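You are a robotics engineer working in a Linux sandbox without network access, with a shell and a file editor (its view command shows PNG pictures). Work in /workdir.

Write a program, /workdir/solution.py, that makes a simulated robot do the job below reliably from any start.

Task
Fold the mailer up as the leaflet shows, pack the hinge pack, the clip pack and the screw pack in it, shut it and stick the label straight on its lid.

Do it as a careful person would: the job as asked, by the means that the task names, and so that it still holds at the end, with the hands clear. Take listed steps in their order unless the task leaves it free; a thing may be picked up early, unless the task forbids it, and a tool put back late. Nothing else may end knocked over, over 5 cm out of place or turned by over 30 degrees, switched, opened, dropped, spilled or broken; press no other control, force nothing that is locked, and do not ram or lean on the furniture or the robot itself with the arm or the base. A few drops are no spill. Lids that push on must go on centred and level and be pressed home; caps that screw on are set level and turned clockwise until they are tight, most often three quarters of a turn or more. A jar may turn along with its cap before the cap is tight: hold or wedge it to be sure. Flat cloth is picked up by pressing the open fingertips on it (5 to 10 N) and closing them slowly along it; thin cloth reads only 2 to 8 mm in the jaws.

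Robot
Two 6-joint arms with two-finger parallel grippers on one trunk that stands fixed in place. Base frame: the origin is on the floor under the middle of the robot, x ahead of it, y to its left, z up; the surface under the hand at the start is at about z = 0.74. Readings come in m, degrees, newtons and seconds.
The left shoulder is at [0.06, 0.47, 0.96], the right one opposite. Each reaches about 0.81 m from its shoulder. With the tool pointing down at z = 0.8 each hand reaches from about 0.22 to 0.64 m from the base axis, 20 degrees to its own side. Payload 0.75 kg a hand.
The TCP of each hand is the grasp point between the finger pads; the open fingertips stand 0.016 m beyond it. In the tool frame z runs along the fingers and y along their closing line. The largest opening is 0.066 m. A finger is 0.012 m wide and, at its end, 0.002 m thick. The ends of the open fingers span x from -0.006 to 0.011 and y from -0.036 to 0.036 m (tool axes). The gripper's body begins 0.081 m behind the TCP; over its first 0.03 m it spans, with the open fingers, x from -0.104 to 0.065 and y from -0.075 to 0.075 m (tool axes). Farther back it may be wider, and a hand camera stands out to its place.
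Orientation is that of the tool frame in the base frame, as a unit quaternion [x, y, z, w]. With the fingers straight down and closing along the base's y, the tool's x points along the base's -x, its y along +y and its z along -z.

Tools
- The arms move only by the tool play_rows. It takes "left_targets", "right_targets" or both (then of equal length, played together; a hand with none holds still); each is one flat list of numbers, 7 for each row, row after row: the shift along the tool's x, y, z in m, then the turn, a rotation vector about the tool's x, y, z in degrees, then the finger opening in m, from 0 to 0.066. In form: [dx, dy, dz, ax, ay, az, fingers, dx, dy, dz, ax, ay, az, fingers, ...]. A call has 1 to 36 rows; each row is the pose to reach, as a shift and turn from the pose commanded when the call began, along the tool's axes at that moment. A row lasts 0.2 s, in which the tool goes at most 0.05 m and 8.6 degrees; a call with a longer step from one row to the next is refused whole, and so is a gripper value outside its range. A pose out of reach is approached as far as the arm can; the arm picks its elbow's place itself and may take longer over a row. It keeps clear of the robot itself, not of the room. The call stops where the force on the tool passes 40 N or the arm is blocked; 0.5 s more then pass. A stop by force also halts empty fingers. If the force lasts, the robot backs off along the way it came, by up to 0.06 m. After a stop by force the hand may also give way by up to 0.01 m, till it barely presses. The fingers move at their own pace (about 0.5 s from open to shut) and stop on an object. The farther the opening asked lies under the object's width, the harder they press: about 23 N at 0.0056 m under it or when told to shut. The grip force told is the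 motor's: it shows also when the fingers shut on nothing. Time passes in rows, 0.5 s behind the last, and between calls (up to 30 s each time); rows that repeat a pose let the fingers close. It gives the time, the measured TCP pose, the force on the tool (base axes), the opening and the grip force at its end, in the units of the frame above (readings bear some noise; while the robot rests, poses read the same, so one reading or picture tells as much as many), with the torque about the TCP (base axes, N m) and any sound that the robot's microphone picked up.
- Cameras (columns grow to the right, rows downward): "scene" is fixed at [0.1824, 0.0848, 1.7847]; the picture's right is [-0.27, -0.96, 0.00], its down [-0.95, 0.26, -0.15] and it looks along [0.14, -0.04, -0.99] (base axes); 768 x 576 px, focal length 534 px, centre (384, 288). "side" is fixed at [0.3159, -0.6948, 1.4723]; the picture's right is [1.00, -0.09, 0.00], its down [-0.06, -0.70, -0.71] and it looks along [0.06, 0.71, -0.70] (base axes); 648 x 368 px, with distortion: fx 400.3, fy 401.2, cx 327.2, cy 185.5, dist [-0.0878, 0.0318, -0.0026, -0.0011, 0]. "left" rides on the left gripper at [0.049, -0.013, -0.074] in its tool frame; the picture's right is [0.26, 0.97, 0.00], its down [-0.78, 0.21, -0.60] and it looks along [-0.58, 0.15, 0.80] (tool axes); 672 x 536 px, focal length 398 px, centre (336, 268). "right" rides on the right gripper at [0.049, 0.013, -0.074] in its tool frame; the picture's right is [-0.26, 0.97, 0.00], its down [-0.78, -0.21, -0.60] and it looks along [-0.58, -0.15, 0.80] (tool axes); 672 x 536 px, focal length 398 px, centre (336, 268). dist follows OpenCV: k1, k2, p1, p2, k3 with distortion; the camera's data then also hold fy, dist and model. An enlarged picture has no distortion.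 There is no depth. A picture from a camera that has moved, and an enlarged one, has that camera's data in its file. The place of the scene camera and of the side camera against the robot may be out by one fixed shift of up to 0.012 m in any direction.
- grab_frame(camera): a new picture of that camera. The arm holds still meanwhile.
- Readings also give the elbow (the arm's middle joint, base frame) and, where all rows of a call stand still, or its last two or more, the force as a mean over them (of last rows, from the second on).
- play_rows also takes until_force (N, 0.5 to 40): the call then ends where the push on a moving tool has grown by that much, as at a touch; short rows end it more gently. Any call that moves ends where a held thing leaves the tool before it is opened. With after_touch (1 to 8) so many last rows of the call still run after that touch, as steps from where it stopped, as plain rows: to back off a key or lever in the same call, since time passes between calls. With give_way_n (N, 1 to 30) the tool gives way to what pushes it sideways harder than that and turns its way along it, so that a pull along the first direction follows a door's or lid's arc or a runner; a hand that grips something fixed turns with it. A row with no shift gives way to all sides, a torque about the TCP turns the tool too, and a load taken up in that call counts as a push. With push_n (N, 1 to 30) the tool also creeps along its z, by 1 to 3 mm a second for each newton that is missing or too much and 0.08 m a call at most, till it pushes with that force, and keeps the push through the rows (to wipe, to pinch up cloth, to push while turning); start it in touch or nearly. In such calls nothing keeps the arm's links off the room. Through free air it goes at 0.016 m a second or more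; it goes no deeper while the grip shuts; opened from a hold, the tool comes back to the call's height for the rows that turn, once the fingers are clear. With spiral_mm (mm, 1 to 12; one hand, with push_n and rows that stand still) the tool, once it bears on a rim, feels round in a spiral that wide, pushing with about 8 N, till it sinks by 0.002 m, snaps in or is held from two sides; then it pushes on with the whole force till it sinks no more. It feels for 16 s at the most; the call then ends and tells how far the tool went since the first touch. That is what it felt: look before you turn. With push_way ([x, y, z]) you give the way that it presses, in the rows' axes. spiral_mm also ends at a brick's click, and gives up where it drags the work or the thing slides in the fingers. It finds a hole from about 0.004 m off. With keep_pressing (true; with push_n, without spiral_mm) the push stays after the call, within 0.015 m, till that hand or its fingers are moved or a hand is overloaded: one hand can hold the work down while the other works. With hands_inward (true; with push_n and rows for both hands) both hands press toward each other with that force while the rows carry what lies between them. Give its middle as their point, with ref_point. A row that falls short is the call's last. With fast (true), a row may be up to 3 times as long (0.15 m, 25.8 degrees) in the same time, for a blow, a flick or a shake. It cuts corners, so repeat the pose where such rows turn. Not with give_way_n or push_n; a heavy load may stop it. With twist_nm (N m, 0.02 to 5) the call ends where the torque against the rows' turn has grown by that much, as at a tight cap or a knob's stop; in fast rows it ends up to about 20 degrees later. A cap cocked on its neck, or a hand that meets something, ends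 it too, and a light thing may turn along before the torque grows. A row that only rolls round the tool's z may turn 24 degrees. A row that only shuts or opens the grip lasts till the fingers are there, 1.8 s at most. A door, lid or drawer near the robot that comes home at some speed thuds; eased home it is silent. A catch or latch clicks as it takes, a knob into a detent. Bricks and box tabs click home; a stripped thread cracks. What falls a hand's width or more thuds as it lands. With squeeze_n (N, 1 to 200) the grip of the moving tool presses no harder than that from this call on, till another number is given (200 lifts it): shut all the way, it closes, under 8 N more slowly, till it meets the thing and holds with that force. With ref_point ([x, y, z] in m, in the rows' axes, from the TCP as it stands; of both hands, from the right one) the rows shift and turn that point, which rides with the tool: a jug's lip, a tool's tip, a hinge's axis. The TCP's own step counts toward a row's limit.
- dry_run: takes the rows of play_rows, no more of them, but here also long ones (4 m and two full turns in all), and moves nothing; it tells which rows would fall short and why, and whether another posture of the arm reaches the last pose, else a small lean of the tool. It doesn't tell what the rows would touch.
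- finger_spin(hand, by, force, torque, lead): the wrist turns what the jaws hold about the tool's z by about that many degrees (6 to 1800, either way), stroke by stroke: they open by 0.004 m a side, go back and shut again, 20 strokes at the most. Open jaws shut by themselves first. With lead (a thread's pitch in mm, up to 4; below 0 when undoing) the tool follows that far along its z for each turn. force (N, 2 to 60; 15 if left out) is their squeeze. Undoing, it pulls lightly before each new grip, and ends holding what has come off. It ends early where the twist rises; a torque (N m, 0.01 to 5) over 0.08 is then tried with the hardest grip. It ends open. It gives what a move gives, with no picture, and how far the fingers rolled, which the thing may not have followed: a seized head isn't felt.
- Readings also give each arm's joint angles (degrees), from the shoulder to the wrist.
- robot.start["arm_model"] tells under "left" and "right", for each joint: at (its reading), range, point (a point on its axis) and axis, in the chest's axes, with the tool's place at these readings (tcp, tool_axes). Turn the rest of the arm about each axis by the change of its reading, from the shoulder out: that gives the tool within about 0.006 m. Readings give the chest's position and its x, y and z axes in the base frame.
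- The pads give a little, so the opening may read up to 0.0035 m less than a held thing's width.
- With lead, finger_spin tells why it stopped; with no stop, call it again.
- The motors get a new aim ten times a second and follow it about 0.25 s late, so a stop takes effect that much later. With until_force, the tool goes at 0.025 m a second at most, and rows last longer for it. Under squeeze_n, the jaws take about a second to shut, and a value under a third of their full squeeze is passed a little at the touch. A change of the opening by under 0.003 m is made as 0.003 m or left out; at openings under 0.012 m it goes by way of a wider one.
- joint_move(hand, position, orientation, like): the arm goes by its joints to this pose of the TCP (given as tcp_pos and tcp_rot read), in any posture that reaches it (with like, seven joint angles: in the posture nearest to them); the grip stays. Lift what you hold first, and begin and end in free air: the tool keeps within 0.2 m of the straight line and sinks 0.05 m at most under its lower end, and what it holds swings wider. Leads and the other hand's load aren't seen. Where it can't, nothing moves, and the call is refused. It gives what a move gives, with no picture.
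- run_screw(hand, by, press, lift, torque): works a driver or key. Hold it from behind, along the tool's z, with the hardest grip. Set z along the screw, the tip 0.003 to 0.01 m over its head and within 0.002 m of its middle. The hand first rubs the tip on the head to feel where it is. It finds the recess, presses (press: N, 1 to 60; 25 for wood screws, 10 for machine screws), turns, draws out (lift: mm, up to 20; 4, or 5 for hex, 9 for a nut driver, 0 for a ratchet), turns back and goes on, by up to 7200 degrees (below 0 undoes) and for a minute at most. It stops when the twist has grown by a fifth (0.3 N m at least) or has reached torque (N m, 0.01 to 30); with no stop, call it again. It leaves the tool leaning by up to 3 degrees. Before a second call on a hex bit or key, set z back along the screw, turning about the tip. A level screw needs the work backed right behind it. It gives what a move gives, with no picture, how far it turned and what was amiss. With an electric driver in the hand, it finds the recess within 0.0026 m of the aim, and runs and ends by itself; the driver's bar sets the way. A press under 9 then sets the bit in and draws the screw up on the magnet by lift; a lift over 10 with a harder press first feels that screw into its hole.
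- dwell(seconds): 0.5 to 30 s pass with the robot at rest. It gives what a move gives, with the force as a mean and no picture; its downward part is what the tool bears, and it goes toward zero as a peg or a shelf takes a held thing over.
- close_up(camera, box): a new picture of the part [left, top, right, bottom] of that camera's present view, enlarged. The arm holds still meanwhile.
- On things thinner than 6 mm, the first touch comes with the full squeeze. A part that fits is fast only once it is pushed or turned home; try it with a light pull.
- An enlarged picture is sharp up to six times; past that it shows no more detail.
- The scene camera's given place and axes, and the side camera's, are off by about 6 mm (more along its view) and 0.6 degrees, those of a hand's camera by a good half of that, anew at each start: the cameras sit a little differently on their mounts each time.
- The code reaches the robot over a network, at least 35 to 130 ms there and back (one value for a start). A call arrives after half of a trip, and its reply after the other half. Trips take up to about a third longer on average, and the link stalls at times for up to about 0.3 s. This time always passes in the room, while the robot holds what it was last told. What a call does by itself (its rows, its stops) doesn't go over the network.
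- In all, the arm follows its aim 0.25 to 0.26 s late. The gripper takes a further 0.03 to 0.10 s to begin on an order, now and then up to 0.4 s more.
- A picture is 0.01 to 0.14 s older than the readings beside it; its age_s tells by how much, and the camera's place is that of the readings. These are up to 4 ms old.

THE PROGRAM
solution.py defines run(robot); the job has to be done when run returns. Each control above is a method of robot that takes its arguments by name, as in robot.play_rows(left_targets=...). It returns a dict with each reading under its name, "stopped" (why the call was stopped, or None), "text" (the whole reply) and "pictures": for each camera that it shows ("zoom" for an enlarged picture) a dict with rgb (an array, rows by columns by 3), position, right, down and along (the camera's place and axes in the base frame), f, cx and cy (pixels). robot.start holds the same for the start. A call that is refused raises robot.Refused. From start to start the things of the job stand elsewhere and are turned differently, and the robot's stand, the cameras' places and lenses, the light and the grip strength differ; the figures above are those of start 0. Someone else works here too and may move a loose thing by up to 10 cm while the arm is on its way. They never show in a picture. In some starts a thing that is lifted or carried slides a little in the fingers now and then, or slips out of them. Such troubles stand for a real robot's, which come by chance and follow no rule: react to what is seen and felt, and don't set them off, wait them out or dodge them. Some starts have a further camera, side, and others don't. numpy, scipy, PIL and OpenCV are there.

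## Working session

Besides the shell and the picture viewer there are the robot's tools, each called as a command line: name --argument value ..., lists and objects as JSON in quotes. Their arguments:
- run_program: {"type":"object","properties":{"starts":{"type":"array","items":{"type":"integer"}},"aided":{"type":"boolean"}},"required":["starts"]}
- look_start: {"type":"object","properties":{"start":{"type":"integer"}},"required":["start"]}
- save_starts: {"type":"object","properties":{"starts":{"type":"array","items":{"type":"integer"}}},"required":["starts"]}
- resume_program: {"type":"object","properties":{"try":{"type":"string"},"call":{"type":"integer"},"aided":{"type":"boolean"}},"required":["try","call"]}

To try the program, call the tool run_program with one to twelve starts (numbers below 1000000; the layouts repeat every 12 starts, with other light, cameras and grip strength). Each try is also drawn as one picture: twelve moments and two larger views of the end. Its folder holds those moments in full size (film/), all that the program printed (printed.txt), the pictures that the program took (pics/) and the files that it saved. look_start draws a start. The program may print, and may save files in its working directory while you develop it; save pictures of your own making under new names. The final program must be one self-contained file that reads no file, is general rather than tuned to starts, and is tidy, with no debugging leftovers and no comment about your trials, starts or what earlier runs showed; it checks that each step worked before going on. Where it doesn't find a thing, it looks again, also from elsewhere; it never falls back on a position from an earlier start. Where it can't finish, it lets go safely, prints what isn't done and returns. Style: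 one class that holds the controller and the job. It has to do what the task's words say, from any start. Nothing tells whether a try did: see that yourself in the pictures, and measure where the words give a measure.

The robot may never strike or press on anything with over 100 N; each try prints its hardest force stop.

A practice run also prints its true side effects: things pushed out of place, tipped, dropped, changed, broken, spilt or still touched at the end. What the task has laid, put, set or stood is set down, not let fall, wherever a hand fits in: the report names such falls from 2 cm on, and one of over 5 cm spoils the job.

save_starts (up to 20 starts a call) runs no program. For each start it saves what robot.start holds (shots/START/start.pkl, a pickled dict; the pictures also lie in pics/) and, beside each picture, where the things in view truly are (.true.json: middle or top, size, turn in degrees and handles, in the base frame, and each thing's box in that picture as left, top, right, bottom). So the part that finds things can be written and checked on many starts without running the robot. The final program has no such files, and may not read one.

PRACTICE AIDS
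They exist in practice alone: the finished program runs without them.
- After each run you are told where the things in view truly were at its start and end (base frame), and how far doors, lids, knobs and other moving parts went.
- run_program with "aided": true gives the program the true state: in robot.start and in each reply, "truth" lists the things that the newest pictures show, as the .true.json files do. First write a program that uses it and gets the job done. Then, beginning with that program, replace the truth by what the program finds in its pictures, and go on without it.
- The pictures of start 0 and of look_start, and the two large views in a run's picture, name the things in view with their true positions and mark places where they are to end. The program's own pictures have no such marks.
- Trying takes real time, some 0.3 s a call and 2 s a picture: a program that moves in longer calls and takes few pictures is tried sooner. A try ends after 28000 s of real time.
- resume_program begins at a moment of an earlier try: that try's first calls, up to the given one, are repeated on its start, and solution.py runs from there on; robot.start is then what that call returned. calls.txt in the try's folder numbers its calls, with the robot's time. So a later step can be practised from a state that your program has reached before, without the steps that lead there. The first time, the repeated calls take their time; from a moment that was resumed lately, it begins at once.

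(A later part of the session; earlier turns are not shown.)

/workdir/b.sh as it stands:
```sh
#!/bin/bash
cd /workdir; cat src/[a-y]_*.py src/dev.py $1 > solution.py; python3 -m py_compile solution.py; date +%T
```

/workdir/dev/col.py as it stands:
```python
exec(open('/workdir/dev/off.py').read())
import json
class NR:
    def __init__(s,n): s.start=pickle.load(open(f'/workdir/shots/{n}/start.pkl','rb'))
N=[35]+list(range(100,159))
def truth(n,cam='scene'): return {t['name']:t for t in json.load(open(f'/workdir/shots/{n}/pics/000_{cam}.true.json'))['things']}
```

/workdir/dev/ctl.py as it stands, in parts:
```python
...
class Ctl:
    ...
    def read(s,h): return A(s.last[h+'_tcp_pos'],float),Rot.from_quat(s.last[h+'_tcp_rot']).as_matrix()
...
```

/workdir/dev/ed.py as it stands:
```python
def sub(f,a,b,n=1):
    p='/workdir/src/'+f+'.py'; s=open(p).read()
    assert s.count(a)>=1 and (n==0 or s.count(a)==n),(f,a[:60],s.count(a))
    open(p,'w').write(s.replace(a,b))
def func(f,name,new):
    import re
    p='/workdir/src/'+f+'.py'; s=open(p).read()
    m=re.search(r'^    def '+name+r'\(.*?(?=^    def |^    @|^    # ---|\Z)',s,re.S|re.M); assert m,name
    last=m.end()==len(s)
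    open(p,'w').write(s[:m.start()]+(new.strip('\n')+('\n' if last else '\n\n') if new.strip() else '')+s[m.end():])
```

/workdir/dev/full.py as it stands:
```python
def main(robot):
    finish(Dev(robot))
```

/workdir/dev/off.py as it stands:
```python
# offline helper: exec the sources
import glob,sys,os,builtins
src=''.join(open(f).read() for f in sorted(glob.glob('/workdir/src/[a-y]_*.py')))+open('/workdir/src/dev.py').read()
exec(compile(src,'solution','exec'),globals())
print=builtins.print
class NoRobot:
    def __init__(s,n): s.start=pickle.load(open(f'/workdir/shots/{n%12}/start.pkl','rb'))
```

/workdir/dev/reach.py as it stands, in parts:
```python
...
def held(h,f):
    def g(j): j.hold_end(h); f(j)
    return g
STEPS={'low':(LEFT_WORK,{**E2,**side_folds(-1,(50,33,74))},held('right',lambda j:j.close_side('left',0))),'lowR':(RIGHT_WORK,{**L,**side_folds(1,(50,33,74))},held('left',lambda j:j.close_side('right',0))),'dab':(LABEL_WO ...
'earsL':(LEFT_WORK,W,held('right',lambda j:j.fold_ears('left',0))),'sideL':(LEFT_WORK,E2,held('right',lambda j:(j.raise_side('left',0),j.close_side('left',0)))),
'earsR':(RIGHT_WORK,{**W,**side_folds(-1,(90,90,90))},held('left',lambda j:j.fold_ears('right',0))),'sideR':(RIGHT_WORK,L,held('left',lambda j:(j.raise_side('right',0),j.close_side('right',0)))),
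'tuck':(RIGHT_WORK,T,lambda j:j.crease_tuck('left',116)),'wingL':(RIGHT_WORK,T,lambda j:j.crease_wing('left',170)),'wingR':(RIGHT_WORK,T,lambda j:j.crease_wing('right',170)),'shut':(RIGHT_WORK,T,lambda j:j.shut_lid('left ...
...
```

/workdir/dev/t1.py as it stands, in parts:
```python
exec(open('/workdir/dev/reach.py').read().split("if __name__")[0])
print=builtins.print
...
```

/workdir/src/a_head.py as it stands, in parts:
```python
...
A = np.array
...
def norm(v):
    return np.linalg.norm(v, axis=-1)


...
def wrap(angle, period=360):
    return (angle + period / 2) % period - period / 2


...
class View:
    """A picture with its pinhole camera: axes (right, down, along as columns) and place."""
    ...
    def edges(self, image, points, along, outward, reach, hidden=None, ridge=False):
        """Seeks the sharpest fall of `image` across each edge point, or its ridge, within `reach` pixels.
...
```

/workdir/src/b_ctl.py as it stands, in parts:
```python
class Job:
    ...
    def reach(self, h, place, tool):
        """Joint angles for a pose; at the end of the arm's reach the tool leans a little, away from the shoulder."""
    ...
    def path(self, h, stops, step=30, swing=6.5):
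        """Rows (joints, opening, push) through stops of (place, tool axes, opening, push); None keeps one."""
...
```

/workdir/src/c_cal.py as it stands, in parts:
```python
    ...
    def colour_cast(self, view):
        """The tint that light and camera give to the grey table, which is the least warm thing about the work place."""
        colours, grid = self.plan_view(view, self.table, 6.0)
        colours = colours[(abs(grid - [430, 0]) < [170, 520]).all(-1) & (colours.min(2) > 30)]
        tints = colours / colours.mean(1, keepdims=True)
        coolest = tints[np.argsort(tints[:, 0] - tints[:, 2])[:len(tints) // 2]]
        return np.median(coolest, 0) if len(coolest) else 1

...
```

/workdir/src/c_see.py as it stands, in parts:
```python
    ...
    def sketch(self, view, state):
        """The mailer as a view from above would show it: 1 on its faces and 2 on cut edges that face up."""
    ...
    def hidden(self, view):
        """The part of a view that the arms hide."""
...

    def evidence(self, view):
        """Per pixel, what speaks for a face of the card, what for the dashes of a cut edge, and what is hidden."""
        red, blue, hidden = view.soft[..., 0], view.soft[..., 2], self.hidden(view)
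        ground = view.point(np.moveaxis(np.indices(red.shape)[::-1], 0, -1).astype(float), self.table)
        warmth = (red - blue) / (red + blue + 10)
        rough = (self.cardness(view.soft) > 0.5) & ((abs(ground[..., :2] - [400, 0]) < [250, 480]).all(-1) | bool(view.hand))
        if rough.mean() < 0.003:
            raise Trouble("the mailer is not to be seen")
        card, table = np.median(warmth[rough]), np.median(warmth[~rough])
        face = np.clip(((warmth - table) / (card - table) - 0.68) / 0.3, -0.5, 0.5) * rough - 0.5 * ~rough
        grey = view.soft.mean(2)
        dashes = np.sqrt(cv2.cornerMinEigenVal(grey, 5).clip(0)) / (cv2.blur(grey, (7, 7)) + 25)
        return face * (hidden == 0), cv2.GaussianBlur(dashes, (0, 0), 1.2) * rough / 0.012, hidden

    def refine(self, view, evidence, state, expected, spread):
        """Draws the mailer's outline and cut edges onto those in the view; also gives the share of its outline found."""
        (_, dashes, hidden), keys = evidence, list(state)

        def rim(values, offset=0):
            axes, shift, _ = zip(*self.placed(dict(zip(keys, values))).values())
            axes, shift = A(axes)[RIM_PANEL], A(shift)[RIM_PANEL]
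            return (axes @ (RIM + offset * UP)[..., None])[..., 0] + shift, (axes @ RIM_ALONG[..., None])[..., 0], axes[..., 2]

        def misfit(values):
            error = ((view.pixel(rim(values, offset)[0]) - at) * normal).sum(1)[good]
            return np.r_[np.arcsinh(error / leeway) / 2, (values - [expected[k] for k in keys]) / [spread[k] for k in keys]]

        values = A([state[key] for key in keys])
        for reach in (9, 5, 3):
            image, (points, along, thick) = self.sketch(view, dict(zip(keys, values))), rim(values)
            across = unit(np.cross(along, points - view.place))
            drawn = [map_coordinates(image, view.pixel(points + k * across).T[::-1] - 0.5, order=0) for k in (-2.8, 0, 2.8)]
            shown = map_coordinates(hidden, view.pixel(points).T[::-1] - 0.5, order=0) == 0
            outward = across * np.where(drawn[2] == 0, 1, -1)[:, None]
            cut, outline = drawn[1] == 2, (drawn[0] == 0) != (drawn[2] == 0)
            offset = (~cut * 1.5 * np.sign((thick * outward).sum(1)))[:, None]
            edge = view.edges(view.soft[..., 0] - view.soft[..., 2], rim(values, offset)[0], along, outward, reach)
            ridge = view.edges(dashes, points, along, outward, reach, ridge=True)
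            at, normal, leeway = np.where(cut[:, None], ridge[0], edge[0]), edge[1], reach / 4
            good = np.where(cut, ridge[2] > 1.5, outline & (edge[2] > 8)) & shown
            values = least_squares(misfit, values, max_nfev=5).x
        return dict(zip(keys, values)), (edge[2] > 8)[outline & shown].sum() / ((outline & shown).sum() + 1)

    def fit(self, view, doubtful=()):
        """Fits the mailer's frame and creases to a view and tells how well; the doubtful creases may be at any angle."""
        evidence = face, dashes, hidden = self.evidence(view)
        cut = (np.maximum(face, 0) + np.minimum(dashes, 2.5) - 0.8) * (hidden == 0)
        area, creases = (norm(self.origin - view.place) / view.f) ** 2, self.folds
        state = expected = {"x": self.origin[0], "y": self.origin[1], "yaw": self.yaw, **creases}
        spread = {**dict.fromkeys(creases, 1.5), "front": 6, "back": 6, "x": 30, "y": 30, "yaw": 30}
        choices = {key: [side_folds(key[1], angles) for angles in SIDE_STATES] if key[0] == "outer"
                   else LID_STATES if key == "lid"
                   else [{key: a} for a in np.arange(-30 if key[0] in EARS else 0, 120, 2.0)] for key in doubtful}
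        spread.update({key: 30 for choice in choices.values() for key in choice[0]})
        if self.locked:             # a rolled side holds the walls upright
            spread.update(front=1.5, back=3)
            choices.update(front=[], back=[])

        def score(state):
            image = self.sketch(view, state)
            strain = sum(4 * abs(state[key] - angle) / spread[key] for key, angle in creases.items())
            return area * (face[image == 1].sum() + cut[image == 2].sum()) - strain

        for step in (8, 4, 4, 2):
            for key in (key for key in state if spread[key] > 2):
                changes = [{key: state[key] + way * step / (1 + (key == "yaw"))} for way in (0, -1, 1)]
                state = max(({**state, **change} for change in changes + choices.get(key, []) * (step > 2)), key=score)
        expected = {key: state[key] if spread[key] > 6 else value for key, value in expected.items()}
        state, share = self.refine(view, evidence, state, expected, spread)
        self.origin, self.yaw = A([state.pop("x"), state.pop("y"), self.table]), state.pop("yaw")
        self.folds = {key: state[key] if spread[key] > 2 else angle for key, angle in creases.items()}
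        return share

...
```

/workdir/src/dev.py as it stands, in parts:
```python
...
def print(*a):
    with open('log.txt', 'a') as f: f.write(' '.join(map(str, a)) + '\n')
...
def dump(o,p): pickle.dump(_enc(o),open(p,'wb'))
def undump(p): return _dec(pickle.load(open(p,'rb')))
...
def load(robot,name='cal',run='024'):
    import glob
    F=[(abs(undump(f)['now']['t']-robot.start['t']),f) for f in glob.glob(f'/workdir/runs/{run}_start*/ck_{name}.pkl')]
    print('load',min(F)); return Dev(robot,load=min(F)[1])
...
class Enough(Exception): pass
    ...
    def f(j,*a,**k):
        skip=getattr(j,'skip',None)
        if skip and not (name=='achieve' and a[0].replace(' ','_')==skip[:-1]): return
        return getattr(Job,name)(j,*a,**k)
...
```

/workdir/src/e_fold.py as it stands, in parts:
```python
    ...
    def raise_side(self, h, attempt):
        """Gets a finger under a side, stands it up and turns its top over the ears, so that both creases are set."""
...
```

```bash
cd /workdir && python3 - <<'E'
import sys; sys.path.insert(0,'dev')
from ed import *
sub('c_see','''        """Per pixel, what speaks for a face of the card, what for the dashes of a cut edge, and what is hidden."""''',
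'''        """Per pixel: what speaks for a face of the card, what for the dashes of a cut edge, what is hidden, and the share of card."""''')
sub('c_see','''        face = np.clip(((warmth - table) / (card - table) - 0.68) / 0.3, -0.5, 0.5) * rough - 0.5 * ~rough
''','''        share = (warmth - table) / (card - table)
        face = np.clip((share - 0.68) / 0.3, -0.5, 0.5) * rough - 0.5 * ~rough
''')
sub('c_see','* rough / 0.012, hidden','* rough / 0.012, hidden, self.tone(view, share)')
sub('c_see','(_, dashes, hidden), keys','(_, dashes, hidden, tone), keys')
sub('c_see','view.edges(view.soft[..., 0] - view.soft[..., 2], rim','view.edges(tone, rim')
sub('c_see','evidence = face, dashes, hidden = self','evidence = face, dashes, hidden, _ = self')
sub('c_see','''    def evidence(self''','''    def tone(self, view, share):
        return 60 * share.clip(0, 1)

    def evidence(self''')
E
cat > dev/ev.py <<'E'
exec(open('/workdir/dev/col.py').read())
from multiprocessing import Pool
VAR={'old':(0,lambda v,s:v.soft[...,0]-v.soft[...,2]),'bal':(1,lambda v,s:v.soft[...,0]-v.soft[...,2]),'warm':(1,lambda v,s:60*s.clip(0,1))}
J0=Job(NR(35))
def one(f):
    run=os.path.dirname(f); g=undump(f); j=J0; v=g['view']; cam=v.hand or 'scene'
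    if 'hid' not in g or 'mailer' not in g['T']: return None
    n=run.split('start')[1]; p=sorted(glob.glob(f'/workdir/runs/*_start{n}/pics/000_{cam}.png'))[0][:-4]
    d=json.load(open(p+'.json')); d['rgb']=cv2.imread(p+'.png')[:,:,::-1]; cast=j.colour_cast(View(d))
    j.hidden=lambda view:g['hid']; R={}; m=g['T']['mailer']; j.table=g['table']
    for name,(c,tone) in VAR.items():
        v.soft=cv2.GaussianBlur(v.rgb.astype(np.float32),(0,0),0.7)/(cast if c else 1); j.tone=tone
        j.origin,j.yaw,j.folds=g['origin'],g['yaw'],dict(g['folds']); j.locked={s for s in (-1,1) if j.folds['inner',s]>85 and ('outer',s) not in g['doubt']}
        try: q=Job.fit(j,v,g['doubt'])
        except Trouble: return None
        R[name]=(q,(j.origin-1000*A(m['centre']))[:2],wrap(j.yaw-m['yaw']),{k:j.folds[k]-g['true'][k] for k in (*g['doubt'],'front','back') if k in g['true']})
    return f.split('runs/')[1],cam,R
if __name__=='__main__':
    F=sorted(f for r in ('089','091','094') for f in glob.glob(f'/workdir/runs/{r}_start*/g*.pkl'))
    with Pool(2) as p: R=[r for r in p.map(one,F) if r]
    pickle.dump(R,open('/workdir/tmp/ev.pkl','wb'))
E
cat > dev/ev2.py <<'E'
import pickle,numpy as np
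R=[r for r in pickle.load(open('/workdir/tmp/ev.pkl','rb')) if r[1]=='scene']; np.set_printoptions(precision=2,suppress=True)
V=list(R[0][2]); E={}
for v in V:
    off={s:np.median([r[2][w][1] for r in R for w in V if r[0].split('/')[0]==s],0) for s in {r[0].split('/')[0] for r in R}}
    e=E[v]=np.array([np.linalg.norm(r[2][v][1]-off[r[0].split('/')[0]]) for r in R]); a=np.array([abs(x) for r in R for k,x in r[2][v][3].items() if k!='lid'])
    print(v,len(e),'q',np.percentile([r[2][v][0] for r in R],[2,10,50]),'pos',np.percentile(e,[50,80,90,95,99]),'ang',np.percentile(a,[50,80,90,95,99]))
for i,r in enumerate(R):
    if max(E[v][i] for v in V)>2.5: print(r[0],[f'{E[v][i]:.1f}/{r[2][v][0]:.2f}' for v in V])
E
time python3 dev/ev.py && python3 dev/ev2.py
```

```text
old 291 q [0.24 0.7  0.94] pos [ 0.57  0.93  1.8   8.19 97.12] ang [ 0.88  3.93  4.5  11.11 62.06]
bal 291 q [0.27 0.66 0.94] pos [ 0.64  1.42  5.12  8.7  94.64] ang [ 0.83  3.93  4.51 10.69 62.04]
warm 291 q [0.24 0.53 0.96] pos [  0.6    1.12   1.53   5.92 100.02] ang [ 0.8   3.93  4.18  8.97 62.03]
089_start0/g15_look.pkl ['72.4/0.08', '72.2/0.09', '78.1/0.06']
089_start0/g21_look.pkl ['2.1/0.55', '1.9/0.55', '2.5/0.50']
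089_start11/g14_look.pkl ['260.2/0.00', '260.2/0.00', '255.4/0.00']
089_start11/g15_look.pkl ['108.7/0.18', '108.8/0.17', '108.0/0.15']
089_start11/g16_front_back.pkl ['108.3/0.17', '108.8/0.16', '108.0/0.15']
089_start4/g14_look.pkl ['95.9/0.08', '93.1/0.08', '99.1/0.03']
091_start2/g04_back.pkl ['4.5/0.65', '4.5/0.66', '3.1/0.42']
091_start2/g07_back.pkl ['15.8/0.33', '15.5/0.36', '16.2/0.27']
091_start2/g14_outerL.pkl ['3.1/0.86', '3.2/0.86', '0.3/0.95']
091_start3/g05_back.pkl ['0.6/0.77', '7.6/0.59', '0.7/0.81']
091_start3/g07_outerL.pkl ['0.7/0.90', '3.7/0.77', '0.9/0.92']
091_start3/g08_outerL.pkl ['1.2/0.89', '3.6/0.80', '1.2/0.90']
091_start3/g10_frontER_backER_front_back.pkl ['0.4/0.94', '4.4/0.87', '0.4/0.95']
091_start3/g11_outerR.pkl ['0.2/0.95', '4.0/0.90', '0.1/0.96']
091_start3/g12_outerR.pkl ['0.1/0.97', '4.6/0.93', '0.1/0.97']
091_start3/g13_outerR.pkl ['0.2/0.96', '4.6/0.94', '0.3/0.98']
091_start3/g16_look.pkl ['0.2/0.96', '4.5/0.85', '0.0/0.97']
091_start3/g17_look.pkl ['0.2/0.97', '5.0/0.96', '0.0/0.98']
091_start3/g18_look.pkl ['0.2/0.97', '5.0/0.96', '0.0/0.98']
091_start3/g19_look.pkl ['0.2/0.97', '5.0/0.96', '0.1/0.98']
091_start3/g20_look.pkl ['0.2/0.96', '5.1/0.96', '0.1/0.97']
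091_start3/g21_tuck.pkl ['0.8/0.96', '5.2/0.96', '0.7/0.96']
091_start3/g23_wingL.pkl ['0.4/0.98', '5.1/0.97', '0.2/0.98']
091_start3/g24_wingR.pkl ['0.4/0.99', '5.2/0.97', '0.1/0.99']
091_start3/g25_lid.pkl ['0.5/0.98', '5.2/0.96', '0.2/0.97']
091_start3/g27_look.pkl ['65.7/0.22', '70.2/0.09', '64.5/0.06']
091_start3/g28_look.pkl ['40.2/0.31', '40.8/0.29', '39.9/0.36']
091_start3/g29_look.pkl ['1.3/0.97', '6.0/0.95', '1.4/0.99']
091_start3/g30_look.pkl ['9.7/0.85', '9.5/0.90', '9.6/0.84']
091_start3/g31_look.pkl ['7.1/0.98', '9.4/0.94', '7.2/0.99']
094_start10/g082_lid.pkl ['2.3/0.97', '2.3/0.97', '2.7/0.98']
094_start10/g100_lid.pkl ['2.6/0.97', '2.7/0.95', '2.4/0.73']
094_start7/g011_back.pkl ['0.3/0.89', '8.3/0.66', '0.3/0.90']
094_start7/g021_outerL.pkl ['0.9/0.95', '6.4/0.72', '0.8/0.97']
094_start7/g029_outerL.pkl ['6.3/0.72', '6.8/0.80', '0.5/0.95']
094_start7/g058_look.pkl ['7.9/0.91', '0.7/0.72', '0.2/0.94']
094_start7/g062_wingL.pkl ['0.5/0.95', '8.2/0.93', '0.3/0.97']
094_start7/g065_wingR.pkl ['9.9/0.49', '13.3/0.56', '11.2/0.32']
094_start7/g066_wingR.pkl ['7.4/0.89', '7.4/0.91', '7.4/0.51']
094_start7/g067_look.pkl ['8.5/0.93', '8.7/0.93', '0.8/0.97']
094_start7/g070_wingR.pkl ['9.2/0.89', '9.2/0.94', '9.3/0.55']
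094_start7/g072_lid.pkl ['9.3/0.83', '8.9/0.90', '9.9/0.78']
094_start7/g082_lid.pkl ['0.1/0.93', '8.5/0.77', '0.2/0.96']
094_start7/g092_lid.pkl ['0.2/0.94', '7.9/0.88', '0.3/0.96']
094_start7/g100_lid.pkl ['0.7/0.91', '8.4/0.93', '1.1/0.99']
094_start9/g062_wingR.pkl ['13.5/0.25', '15.3/0.30', '11.7/0.46']
094_start9/g086_look.pkl ['2.1/0.87', '2.5/0.88', '0.2/0.99']
094_start9/g098_look.pkl ['8.8/0.78', '8.7/0.82', '1.6/0.80']
094_start9/g099_look.pkl ['5.0/0.94', '4.1/0.94', '4.7/0.95']
real	6m40.109s
user	12m40.915s
sys	0m11.926s
```

```bash
cd /workdir && python3 - <<'E'
import pickle,numpy as np
R=pickle.load(open('/workdir/tmp/ev.pkl','rb'))
for r in R:
    a,b=r[2]['old'],r[2]['warm']
    if b[0]<a[0]-.08 or r[1]!='scene' or (b[0]<.8 and b[0]>.45): print(r[0],r[1],f'{a[0]:.2f} {b[0]:.2f}',(b[1]-a[1]).round(1),{k if isinstance(k,str) else k[0]:(round(a[3][k]),round(x)) for k,x in b[3].items()})
E
```

```text
089_start0/g16_look.pkl scene 0.46 0.47 [-0.1  0.2] {'front': (1, 1)}
089_start0/g18_look.pkl scene 0.51 0.54 [-1.2 -0.1] {'front': (4, 4)}
089_start0/g19_look.pkl scene 0.59 0.48 [-0.2  0.2] {'front': (4, 4)}
089_start0/g20_front_back.pkl scene 0.58 0.50 [-1.  -0.3] {'front': (4, 4)}
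089_start0/g21_look.pkl scene 0.55 0.50 [0.3 0.4] {'front': (4, 4)}
089_start0/g22_look.pkl scene 0.58 0.52 [-0.3  0.1] {'front': (4, 4)}
089_start0/g23_front_back.pkl scene 0.58 0.53 [-0.7  0.1] {'front': (4, 4)}
089_start0/g24_look.pkl scene 0.56 0.46 [-0.3  0.2] {'front': (4, 4)}
089_start0/g25_look.pkl scene 0.52 0.49 [-0.2  0.4] {'front': (4, 4)}
089_start0/g26_front_back.pkl scene 0.55 0.49 [-0.2  0.2] {'front': (4, 4)}
089_start0/g27_look.pkl scene 0.59 0.53 [-0.5  0.2] {'front': (5, 5)}
089_start0/g28_look.pkl scene 0.59 0.48 [0.1 0.5] {'front': (5, 5)}
089_start0/g29_front_back.pkl scene 0.59 0.52 [0.1 0.4] {'front': (5, 5)}
089_start0/g30_look.pkl scene 0.53 0.49 [-1.1 -0.2] {'front': (4, 4)}
089_start0/g31_look.pkl scene 0.60 0.53 [-0.1  0.3] {'front': (4, 4)}
089_start0/g32_front_back.pkl scene 0.58 0.53 [-0.2  0.2] {'front': (4, 4)}
091_start2/g04_back.pkl scene 0.65 0.42 [-1.4 -0.7] {}
091_start3/g26_lid.pkl left 0.83 0.89 [ 0.2 -0.1] {'lid': (0, -1), 'front': (1, 1), 'back': (0, 0)}
091_start3/g27_look.pkl scene 0.22 0.06 [-1.2  1.1] {}
094_start10/g008_front.pkl scene 0.94 0.64 [-0. -0.] {}
094_start10/g011_back.pkl scene 0.89 0.53 [-0.1  0.2] {}
094_start10/g017_frontEL_backEL_front_back.pkl scene 0.93 0.62 [-0.  -0.1] {}
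094_start10/g021_outerL.pkl scene 0.96 0.68 [-0.   0.1] {}
094_start10/g029_outerL.pkl scene 0.72 0.49 [-0.  -0.7] {'outer': (1, 0)}
094_start10/g035_frontER_backER_front_back.pkl scene 0.96 0.68 [-0.1 -0.1] {}
094_start10/g039_outerR.pkl scene 0.95 0.69 [-0.1 -0. ] {}
094_start10/g046_outerR.pkl scene 0.94 0.65 [-0.   0.2] {}
094_start10/g047_look.pkl scene 0.95 0.65 [-0.   0.2] {'front': (0, 0), 'back': (0, 0)}
094_start10/g048_look.pkl scene 0.94 0.65 [-0.  0.] {}
094_start10/g049_look.pkl scene 0.94 0.66 [-0.   0.2] {'front': (0, 0), 'back': (0, 0)}
094_start10/g050_look.pkl scene 0.92 0.65 [-0.1  0.2] {}
094_start10/g051_look.pkl scene 0.94 0.65 [0. 0.] {'front': (0, 0), 'back': (0, 0)}
094_start10/g052_look.pkl scene 0.91 0.65 [-0.  0.] {}
094_start10/g056_look.pkl scene 0.95 0.66 [0.  0.1] {}
094_start10/g057_tuck.pkl left 0.86 0.86 [0.  1.3] {'tuck': (-3, 0), 'front': (-1, -1), 'back': (0, 1)}
094_start10/g063_wingR.pkl scene 0.94 0.63 [ 0.  -0.1] {'wing': (3, 3)}
094_start10/g073_lid.pkl left 0.88 0.97 [-0.2  0.2] {'lid': (-1, -1), 'front': (1, 1), 'back': (1, 0)}
094_start10/g091_lid.pkl scene 0.96 0.62 [ 0.1 -0.4] {'lid': (-73, -74)}
094_start10/g100_lid.pkl scene 0.97 0.73 [0.1 0.2] {'lid': (-87, -86)}
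094_start6/g056_tuck.pkl left 0.83 0.87 [-0.1  0. ] {'tuck': (-4, -2), 'front': (1, 1), 'back': (0, 1)}
094_start6/g072_lid.pkl left 0.91 0.94 [ 0.2 -0. ] {'lid': (0, -1), 'front': (-1, -1), 'back': (0, 0)}
094_start6/g083_lid.pkl left 0.90 0.91 [ 0.1 -0. ] {'lid': (0, 0), 'front': (2, 2), 'back': (0, 0)}
094_start6/g097_lid.pkl left 0.89 0.94 [ 0.2 -0. ] {'lid': (-5, -5), 'front': (0, 0), 'back': (0, 0)}
094_start6/g104_look.pkl scene 0.85 0.65 [ 0.1 -0.4] {}
094_start6/g105_lid.pkl left 0.98 0.96 [ 0.  -0.1] {'lid': (-5, -5), 'front': (-1, -1), 'back': (0, 0)}
094_start7/g059_tuck.pkl left 0.78 0.82 [0.1 1.6] {'tuck': (-4, -5), 'front': (0, 0), 'back': (1, 1)}
094_start7/g065_wingR.pkl scene 0.49 0.32 [-0.9 -1.8] {'front': (-9, -9)}
094_start7/g066_wingR.pkl scene 0.89 0.51 [0.1 0.2] {'front': (-9, -9)}
094_start7/g070_wingR.pkl scene 0.89 0.55 [ 0. -0.] {'wing': (1, 1)}
094_start7/g072_lid.pkl scene 0.83 0.78 [ 0.6 -0.2] {'lid': (43, 49)}
094_start7/g073_lid.pkl left 0.72 0.73 [ 0.2 -0. ] {'lid': (-10, -11), 'front': (-10, -10), 'back': (10, 10)}
094_start9/g056_tuck.pkl left 0.75 0.74 [ 0.3 -0.2] {'tuck': (0, 0), 'front': (1, 1), 'back': (-1, 0)}
094_start9/g062_wingR.pkl scene 0.25 0.46 [-2.8  2.5] {'front': (1, 1)}
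094_start9/g087_look.pkl scene 0.83 0.66 [ 0.  -0.4] {}
094_start9/g098_look.pkl scene 0.78 0.80 [-7.2 -1.5] {}
```

```bash
cd /workdir && cat > tmp/c7.py <<'E'
exec(open('/workdir/dev/col.py').read())
rows=[]; j=Job(NR(35))
for f in sys.argv[1:]:
    f=glob.glob('/workdir/runs/'+f+'*.pkl')[0]
    run=os.path.dirname(f); g=undump(f); v=g['view']; cam=v.hand or 'scene'; j.table=g['table']
    n=run.split('start')[1]; p=sorted(glob.glob(f'/workdir/runs/*_start{n}/pics/000_{cam}.png'))[0][:-4]
    d=json.load(open(p+'.json')); d['rgb']=cv2.imread(p+'.png')[:,:,::-1]; cast=j.colour_cast(View(d))
    j.hidden=lambda view:g['hid']; T=[]
    v.soft=cv2.GaussianBlur(v.rgb.astype(np.float32),(0,0),0.7)/cast
    j.origin,j.yaw,j.folds=g['origin'],g['yaw'],dict(g['folds']); j.locked={m for m in (-1,1) if j.folds['inner',m]>85 and ('outer',m) not in g['doubt']}
    q=Job.fit(j,v,g['doubt']); sk=j.sketch(v,{'x':j.origin[0],'y':j.origin[1],'yaw':j.yaw,**j.folds})
    im=v.rgb[:,:,::-1].copy(); cv2.drawContours(im,cv2.findContours(np.uint8(sk>0),0,1)[0],-1,(255,255,0),1); T.append(im); print(cast,q,j.origin,j.yaw)
    e=j.evidence(v); T.append(np.uint8(np.dstack([e[0]*255+128]*3).clip(0,255))); T.append(np.uint8(np.dstack([e[3]*4]*3).clip(0,255)))
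    ys,xs=np.nonzero(sk); c=int(xs.mean()),int(ys.mean()); rows.append(np.hstack([cv2.resize(t[max(0,c[1]-160):c[1]+160,max(0,c[0]-200):c[0]+200],(600,480)) for t in T]))
cv2.imwrite('/workdir/tmp/a.png',np.vstack(rows))
E
python3 tmp/c7.py 094_start10/g046 094_start6/g104
```

```text
[0.98 1.01 1.  ] 0.6503067484662577 [383.84  41.25 739.79] -89.1808574546234
[0.97 1.01 1.02] 0.6539589442815249 [376.01  41.03 739.57] -89.49905035070205
```

View /workdir/tmp/a.png

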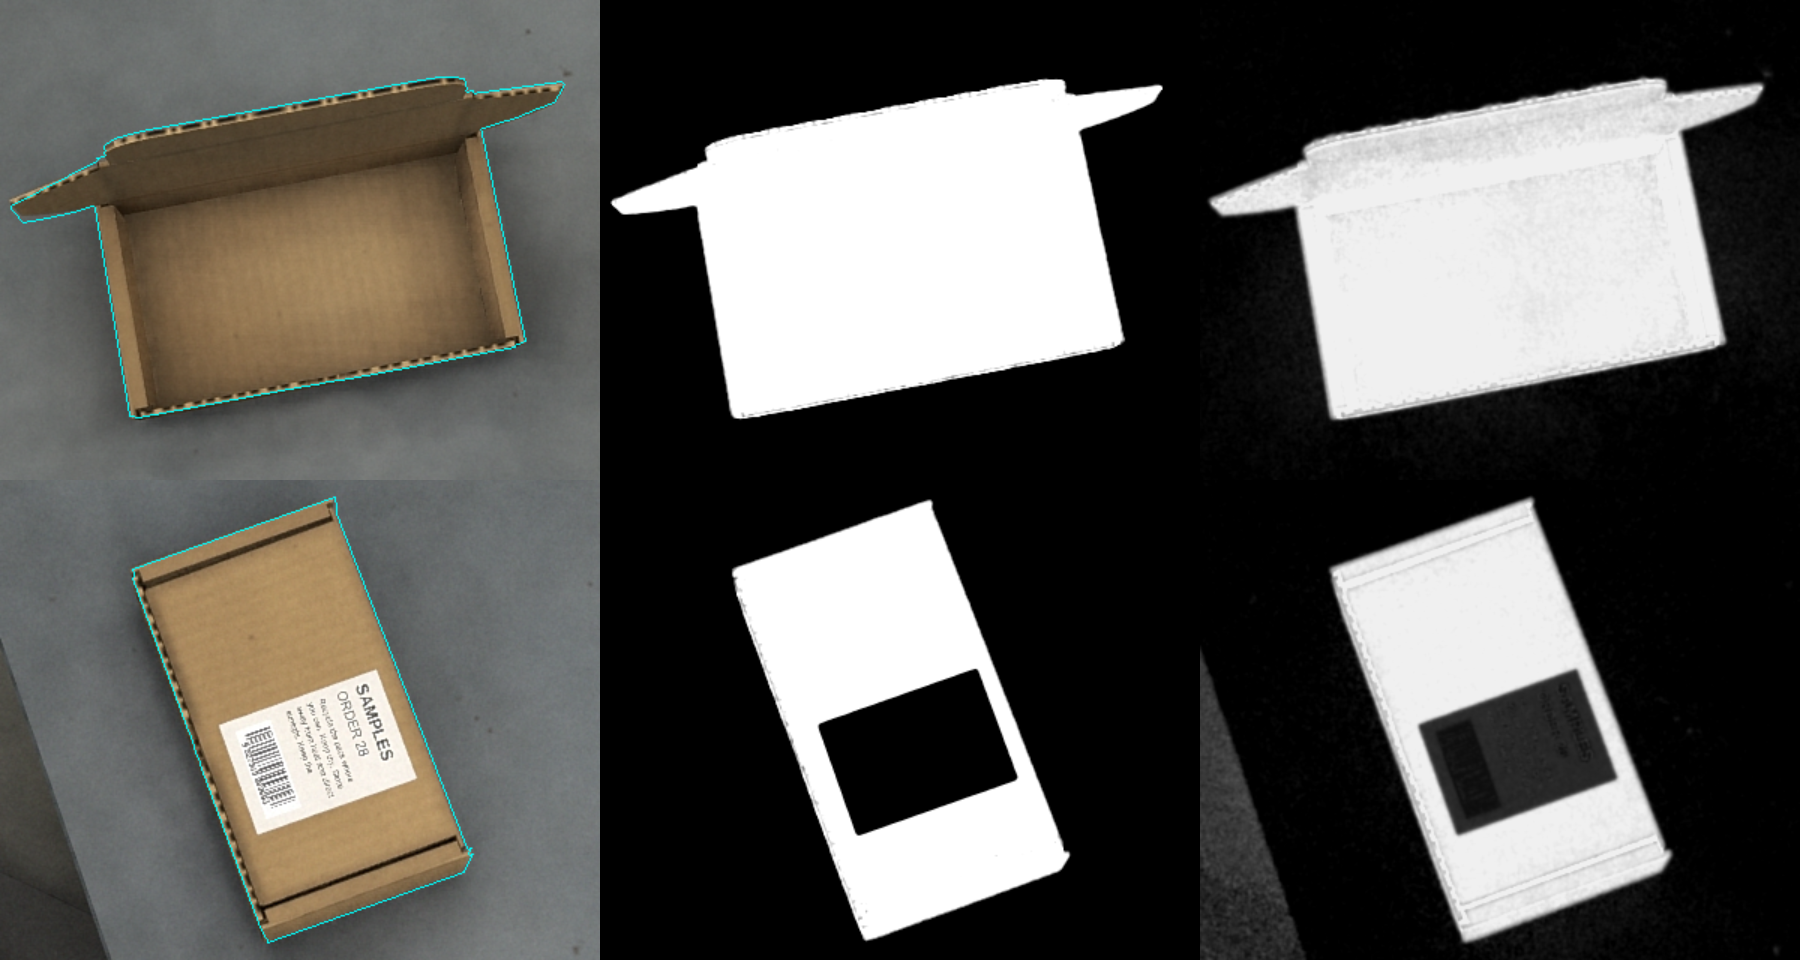

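```bash
cd /workdir && python3 - <<'E'
import sys; sys.path.insert(0,'dev')
from ed import *
sub('c_see','''            offset = (~cut * 1.5 * np.sign((thick * outward).sum(1)))[:, None]
            edge = view.edges(tone, rim(values, offset)[0], along, outward, reach)
''','''            offset = 1.5 * np.sign((thick * outward).sum(1))[:, None]
            edge = view.edges(tone, rim(values, offset)[0], along, outward, reach)
            offset *= ~cut[:, None]
''')
sub('c_see','for reach in (9, 5, 3):','for reach in (9, 5, 3.5):')
E
sed -i "s/^VAR=.*/VAR={'warm':(1,lambda v,s:60*s.clip(0,1))}/" dev/ev.py; cp tmp/ev.pkl tmp/ev_old.pkl; python3 dev/ev.py && python3 - <<'E'
import pickle,numpy as np
O={r[0]:r[2] for r in pickle.load(open('/workdir/tmp/ev_old.pkl','rb'))}
R=pickle.load(open('/workdir/tmp/ev.pkl','rb'))
for r in R:
    a,b=O[r[0]]['old'],r[2]['warm']
    if (b[0]<a[0]-.08 or (b[0]<.82 and b[0]>.45)) and not r[0].startswith('089_start0'): print(r[0],r[1],f'{a[0]:.2f} {b[0]:.2f}',(b[1]-a[1]).round(1),{k if isinstance(k,str) else k[0]:(round(a[3][k]),round(x)) for k,x in b[3].items()})
print([round(r[2]['warm'][0],2) for r in R if r[0].startswith('089_start0')])
E
python3 dev/ev2.py | head -1
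```

```text
091_start2/g04_back.pkl scene 0.65 0.41 [-1.6 -0.6] {}
091_start2/g07_back.pkl scene 0.33 0.24 [0.3 0.1] {}
091_start3/g27_look.pkl scene 0.22 0.07 [-1.1  1.1] {}
094_start10/g021_outerL.pkl scene 0.96 0.87 [-0.   0.1] {}
094_start10/g029_outerL.pkl scene 0.72 0.73 [-0.  -0.6] {'outer': (1, 0)}
094_start7/g066_wingR.pkl scene 0.89 0.65 [0.1 0.2] {'front': (-9, -9)}
094_start7/g070_wingR.pkl scene 0.89 0.59 [ 0. -0.] {'wing': (1, 1)}
094_start7/g072_lid.pkl scene 0.83 0.79 [ 0.6 -0.3] {'lid': (43, 47)}
094_start9/g062_wingR.pkl scene 0.25 0.46 [-3.   2.1] {'front': (1, 1)}
[np.float64(1.0), np.float64(1.0), np.float64(1.0), np.float64(0.94), np.float64(0.95), np.float64(0.97), np.float64(0.93), np.float64(0.88), np.float64(0.95), np.float64(0.98), np.float64(0.99), np.float64(1.0), np.float64(0.99), np.float64(0.99), np.float64(0.06), np.float64(0.77), np.float64(0.78), np.float64(0.77), np.float64(0.77), np.float64(0.76), np.float64(0.78), np.float64(0.77), np.float64(0.76), np.float64(0.77), np.float64(0.78), np.float64(0.8), np.float64(0.77), np.float64(0.77), np.float64(0.76), np.float64(0.78), np.float64(0.76), np.float64(0.77)]
warm 291 q [0.23 0.78 0.98] pos [ 0.57  1.05  1.4   5.66 99.74] ang [ 0.83  3.93  4.18  8.97 62.  ]
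```

```bash
cd /workdir && python3 - <<'E'
import sys; sys.path.insert(0,'dev')
from ed import *
func('c_see','tone','')
sub('c_see','self.tone(view, share)','share.clip(0, 1)')
sub('c_see','''        """Per pixel: what speaks for a face of the card, what for the dashes of a cut edge, what is hidden, and the share of card."""''',
'''        """Per pixel: what speaks for a face of the card and for the dashes of a cut edge; what is hidden; how brown it is."""''')
sub('c_see','''        share = (warmth - table) / (card - table)
        face = np.clip((share - 0.68)''','''        brown = (warmth - table) / (card - table)
        face = np.clip((brown - 0.68)''')
sub('c_see','share.clip(0, 1)','brown.clip(0, 1)')
sub('c_see','(_, dashes, hidden, tone), keys','(_, dashes, hidden, brown), keys')
sub('c_see','view.edges(tone, rim','view.edges(brown, rim')
sub('c_see','(edge[2] > 8)','(edge[2] > 0.13)',2)
E
sed -i 's/^VAR=.*/VAR={"warm":(1,None)}/' dev/ev.py
python3 dev/reach.py 2>&1 | tail -16; cat > tmp/r2.py <<'E'
sys_argv=None
src=open('/workdir/dev/reach.py').read().replace("if __name__=='__main__':","STEPS={'earsR':(A([380,110.]),STEPS['earsR'][1],STEPS['earsR'][2]),'raise':(A([380,120.]),L,held('left',lambda j:j.raise_side('right',0)))}\nif 1:")
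exec(src)
E
python3 tmp/r2.py; ./b.sh dev/full.py
```

```text
low     57/29/ 8  51/30/ 5  62/28/10  59/29/ 9  55/29/ 6  68/25/13  39/33/ 1  71/25/14  35/34/ 0
lowR    51/30/ 5  45/31/ 2  57/29/ 7  48/30/ 3  54/29/ 6  36/33/ 0  64/26/11  35/37/ 0  66/26/12
dab     44/64/15  39/65/13  49/63/17  50/62/18  37/66/12  44/65/15  44/62/15  45/65/16  33/64/11
lift    41/40/ 8  33/42/ 4  47/38/10  46/41/10  35/40/ 5  52/40/13  25/35/ 0  54/39/10  26/34/ 0
front   42/32/ 9  39/33/ 7  45/32/ 9  49/31/11  33/33/ 5  34/36/ 5  49/28/12  35/37/ 5  43/28/10
back    56/36/ 5  50/37/ 3  61/34/ 7  58/36/ 6  54/35/ 4  68/38/10  37/33/ 0  71/41/11  33/33/ 0
earsL   57/25/ 8  51/24/ 5  62/25/10  59/26/ 9  55/23/ 6  68/23/13  39/27/ 1  71/24/14  35/27/ 0
sideL   57/29/ 8  51/30/ 5  62/28/10  59/29/ 9  55/29/ 6  68/25/13  39/33/ 1  71/25/14  35/34/ 0
earsR   51/22/ 5  45/22/ 2  57/22/ 7  48/21/ 3  54/23/ 6  36/25/ 0  64/20/11  35/25/ 0  66/21/12
sideR   51/30/ 5  45/31/ 2  57/29/ 7  48/30/ 3  54/29/ 6  36/33/ 0  64/26/11  35/37/ 0  66/26/12
tuck   100/41/22  97/42/23 103/41/20 102/43/23  99/40/20 106/38/13  94/45/26 107/38/12  88/46/25
wingL   63/45/15  61/44/15  65/45/13  58/46/14  68/43/15  65/45/13  56/45/10  59/45/12  42/44/ 5
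wingR   63/36/14  58/35/12  68/37/11  62/34/13  65/37/15  46/36/ 7  77/36/ 1  33/35/ 0    FAIL  
shut    48/32/21  43/32/23  53/32/19  53/31/22  43/33/20  52/35/26  45/28/16  53/35/28  32/27/15
earsR   35/14/ 0  35/14/ 0  35/14/ 0  35/13/ 0  35/16/ 0    FAIL    43/12/ 2    FAIL    48/12/ 4
raise   78/25/ 5  76/27/ 4  81/24/ 6  75/25/ 3  81/26/ 7  74/24/ 5  81/27/ 5  67/24/ 3  83/29/ 6
17:13:50
```

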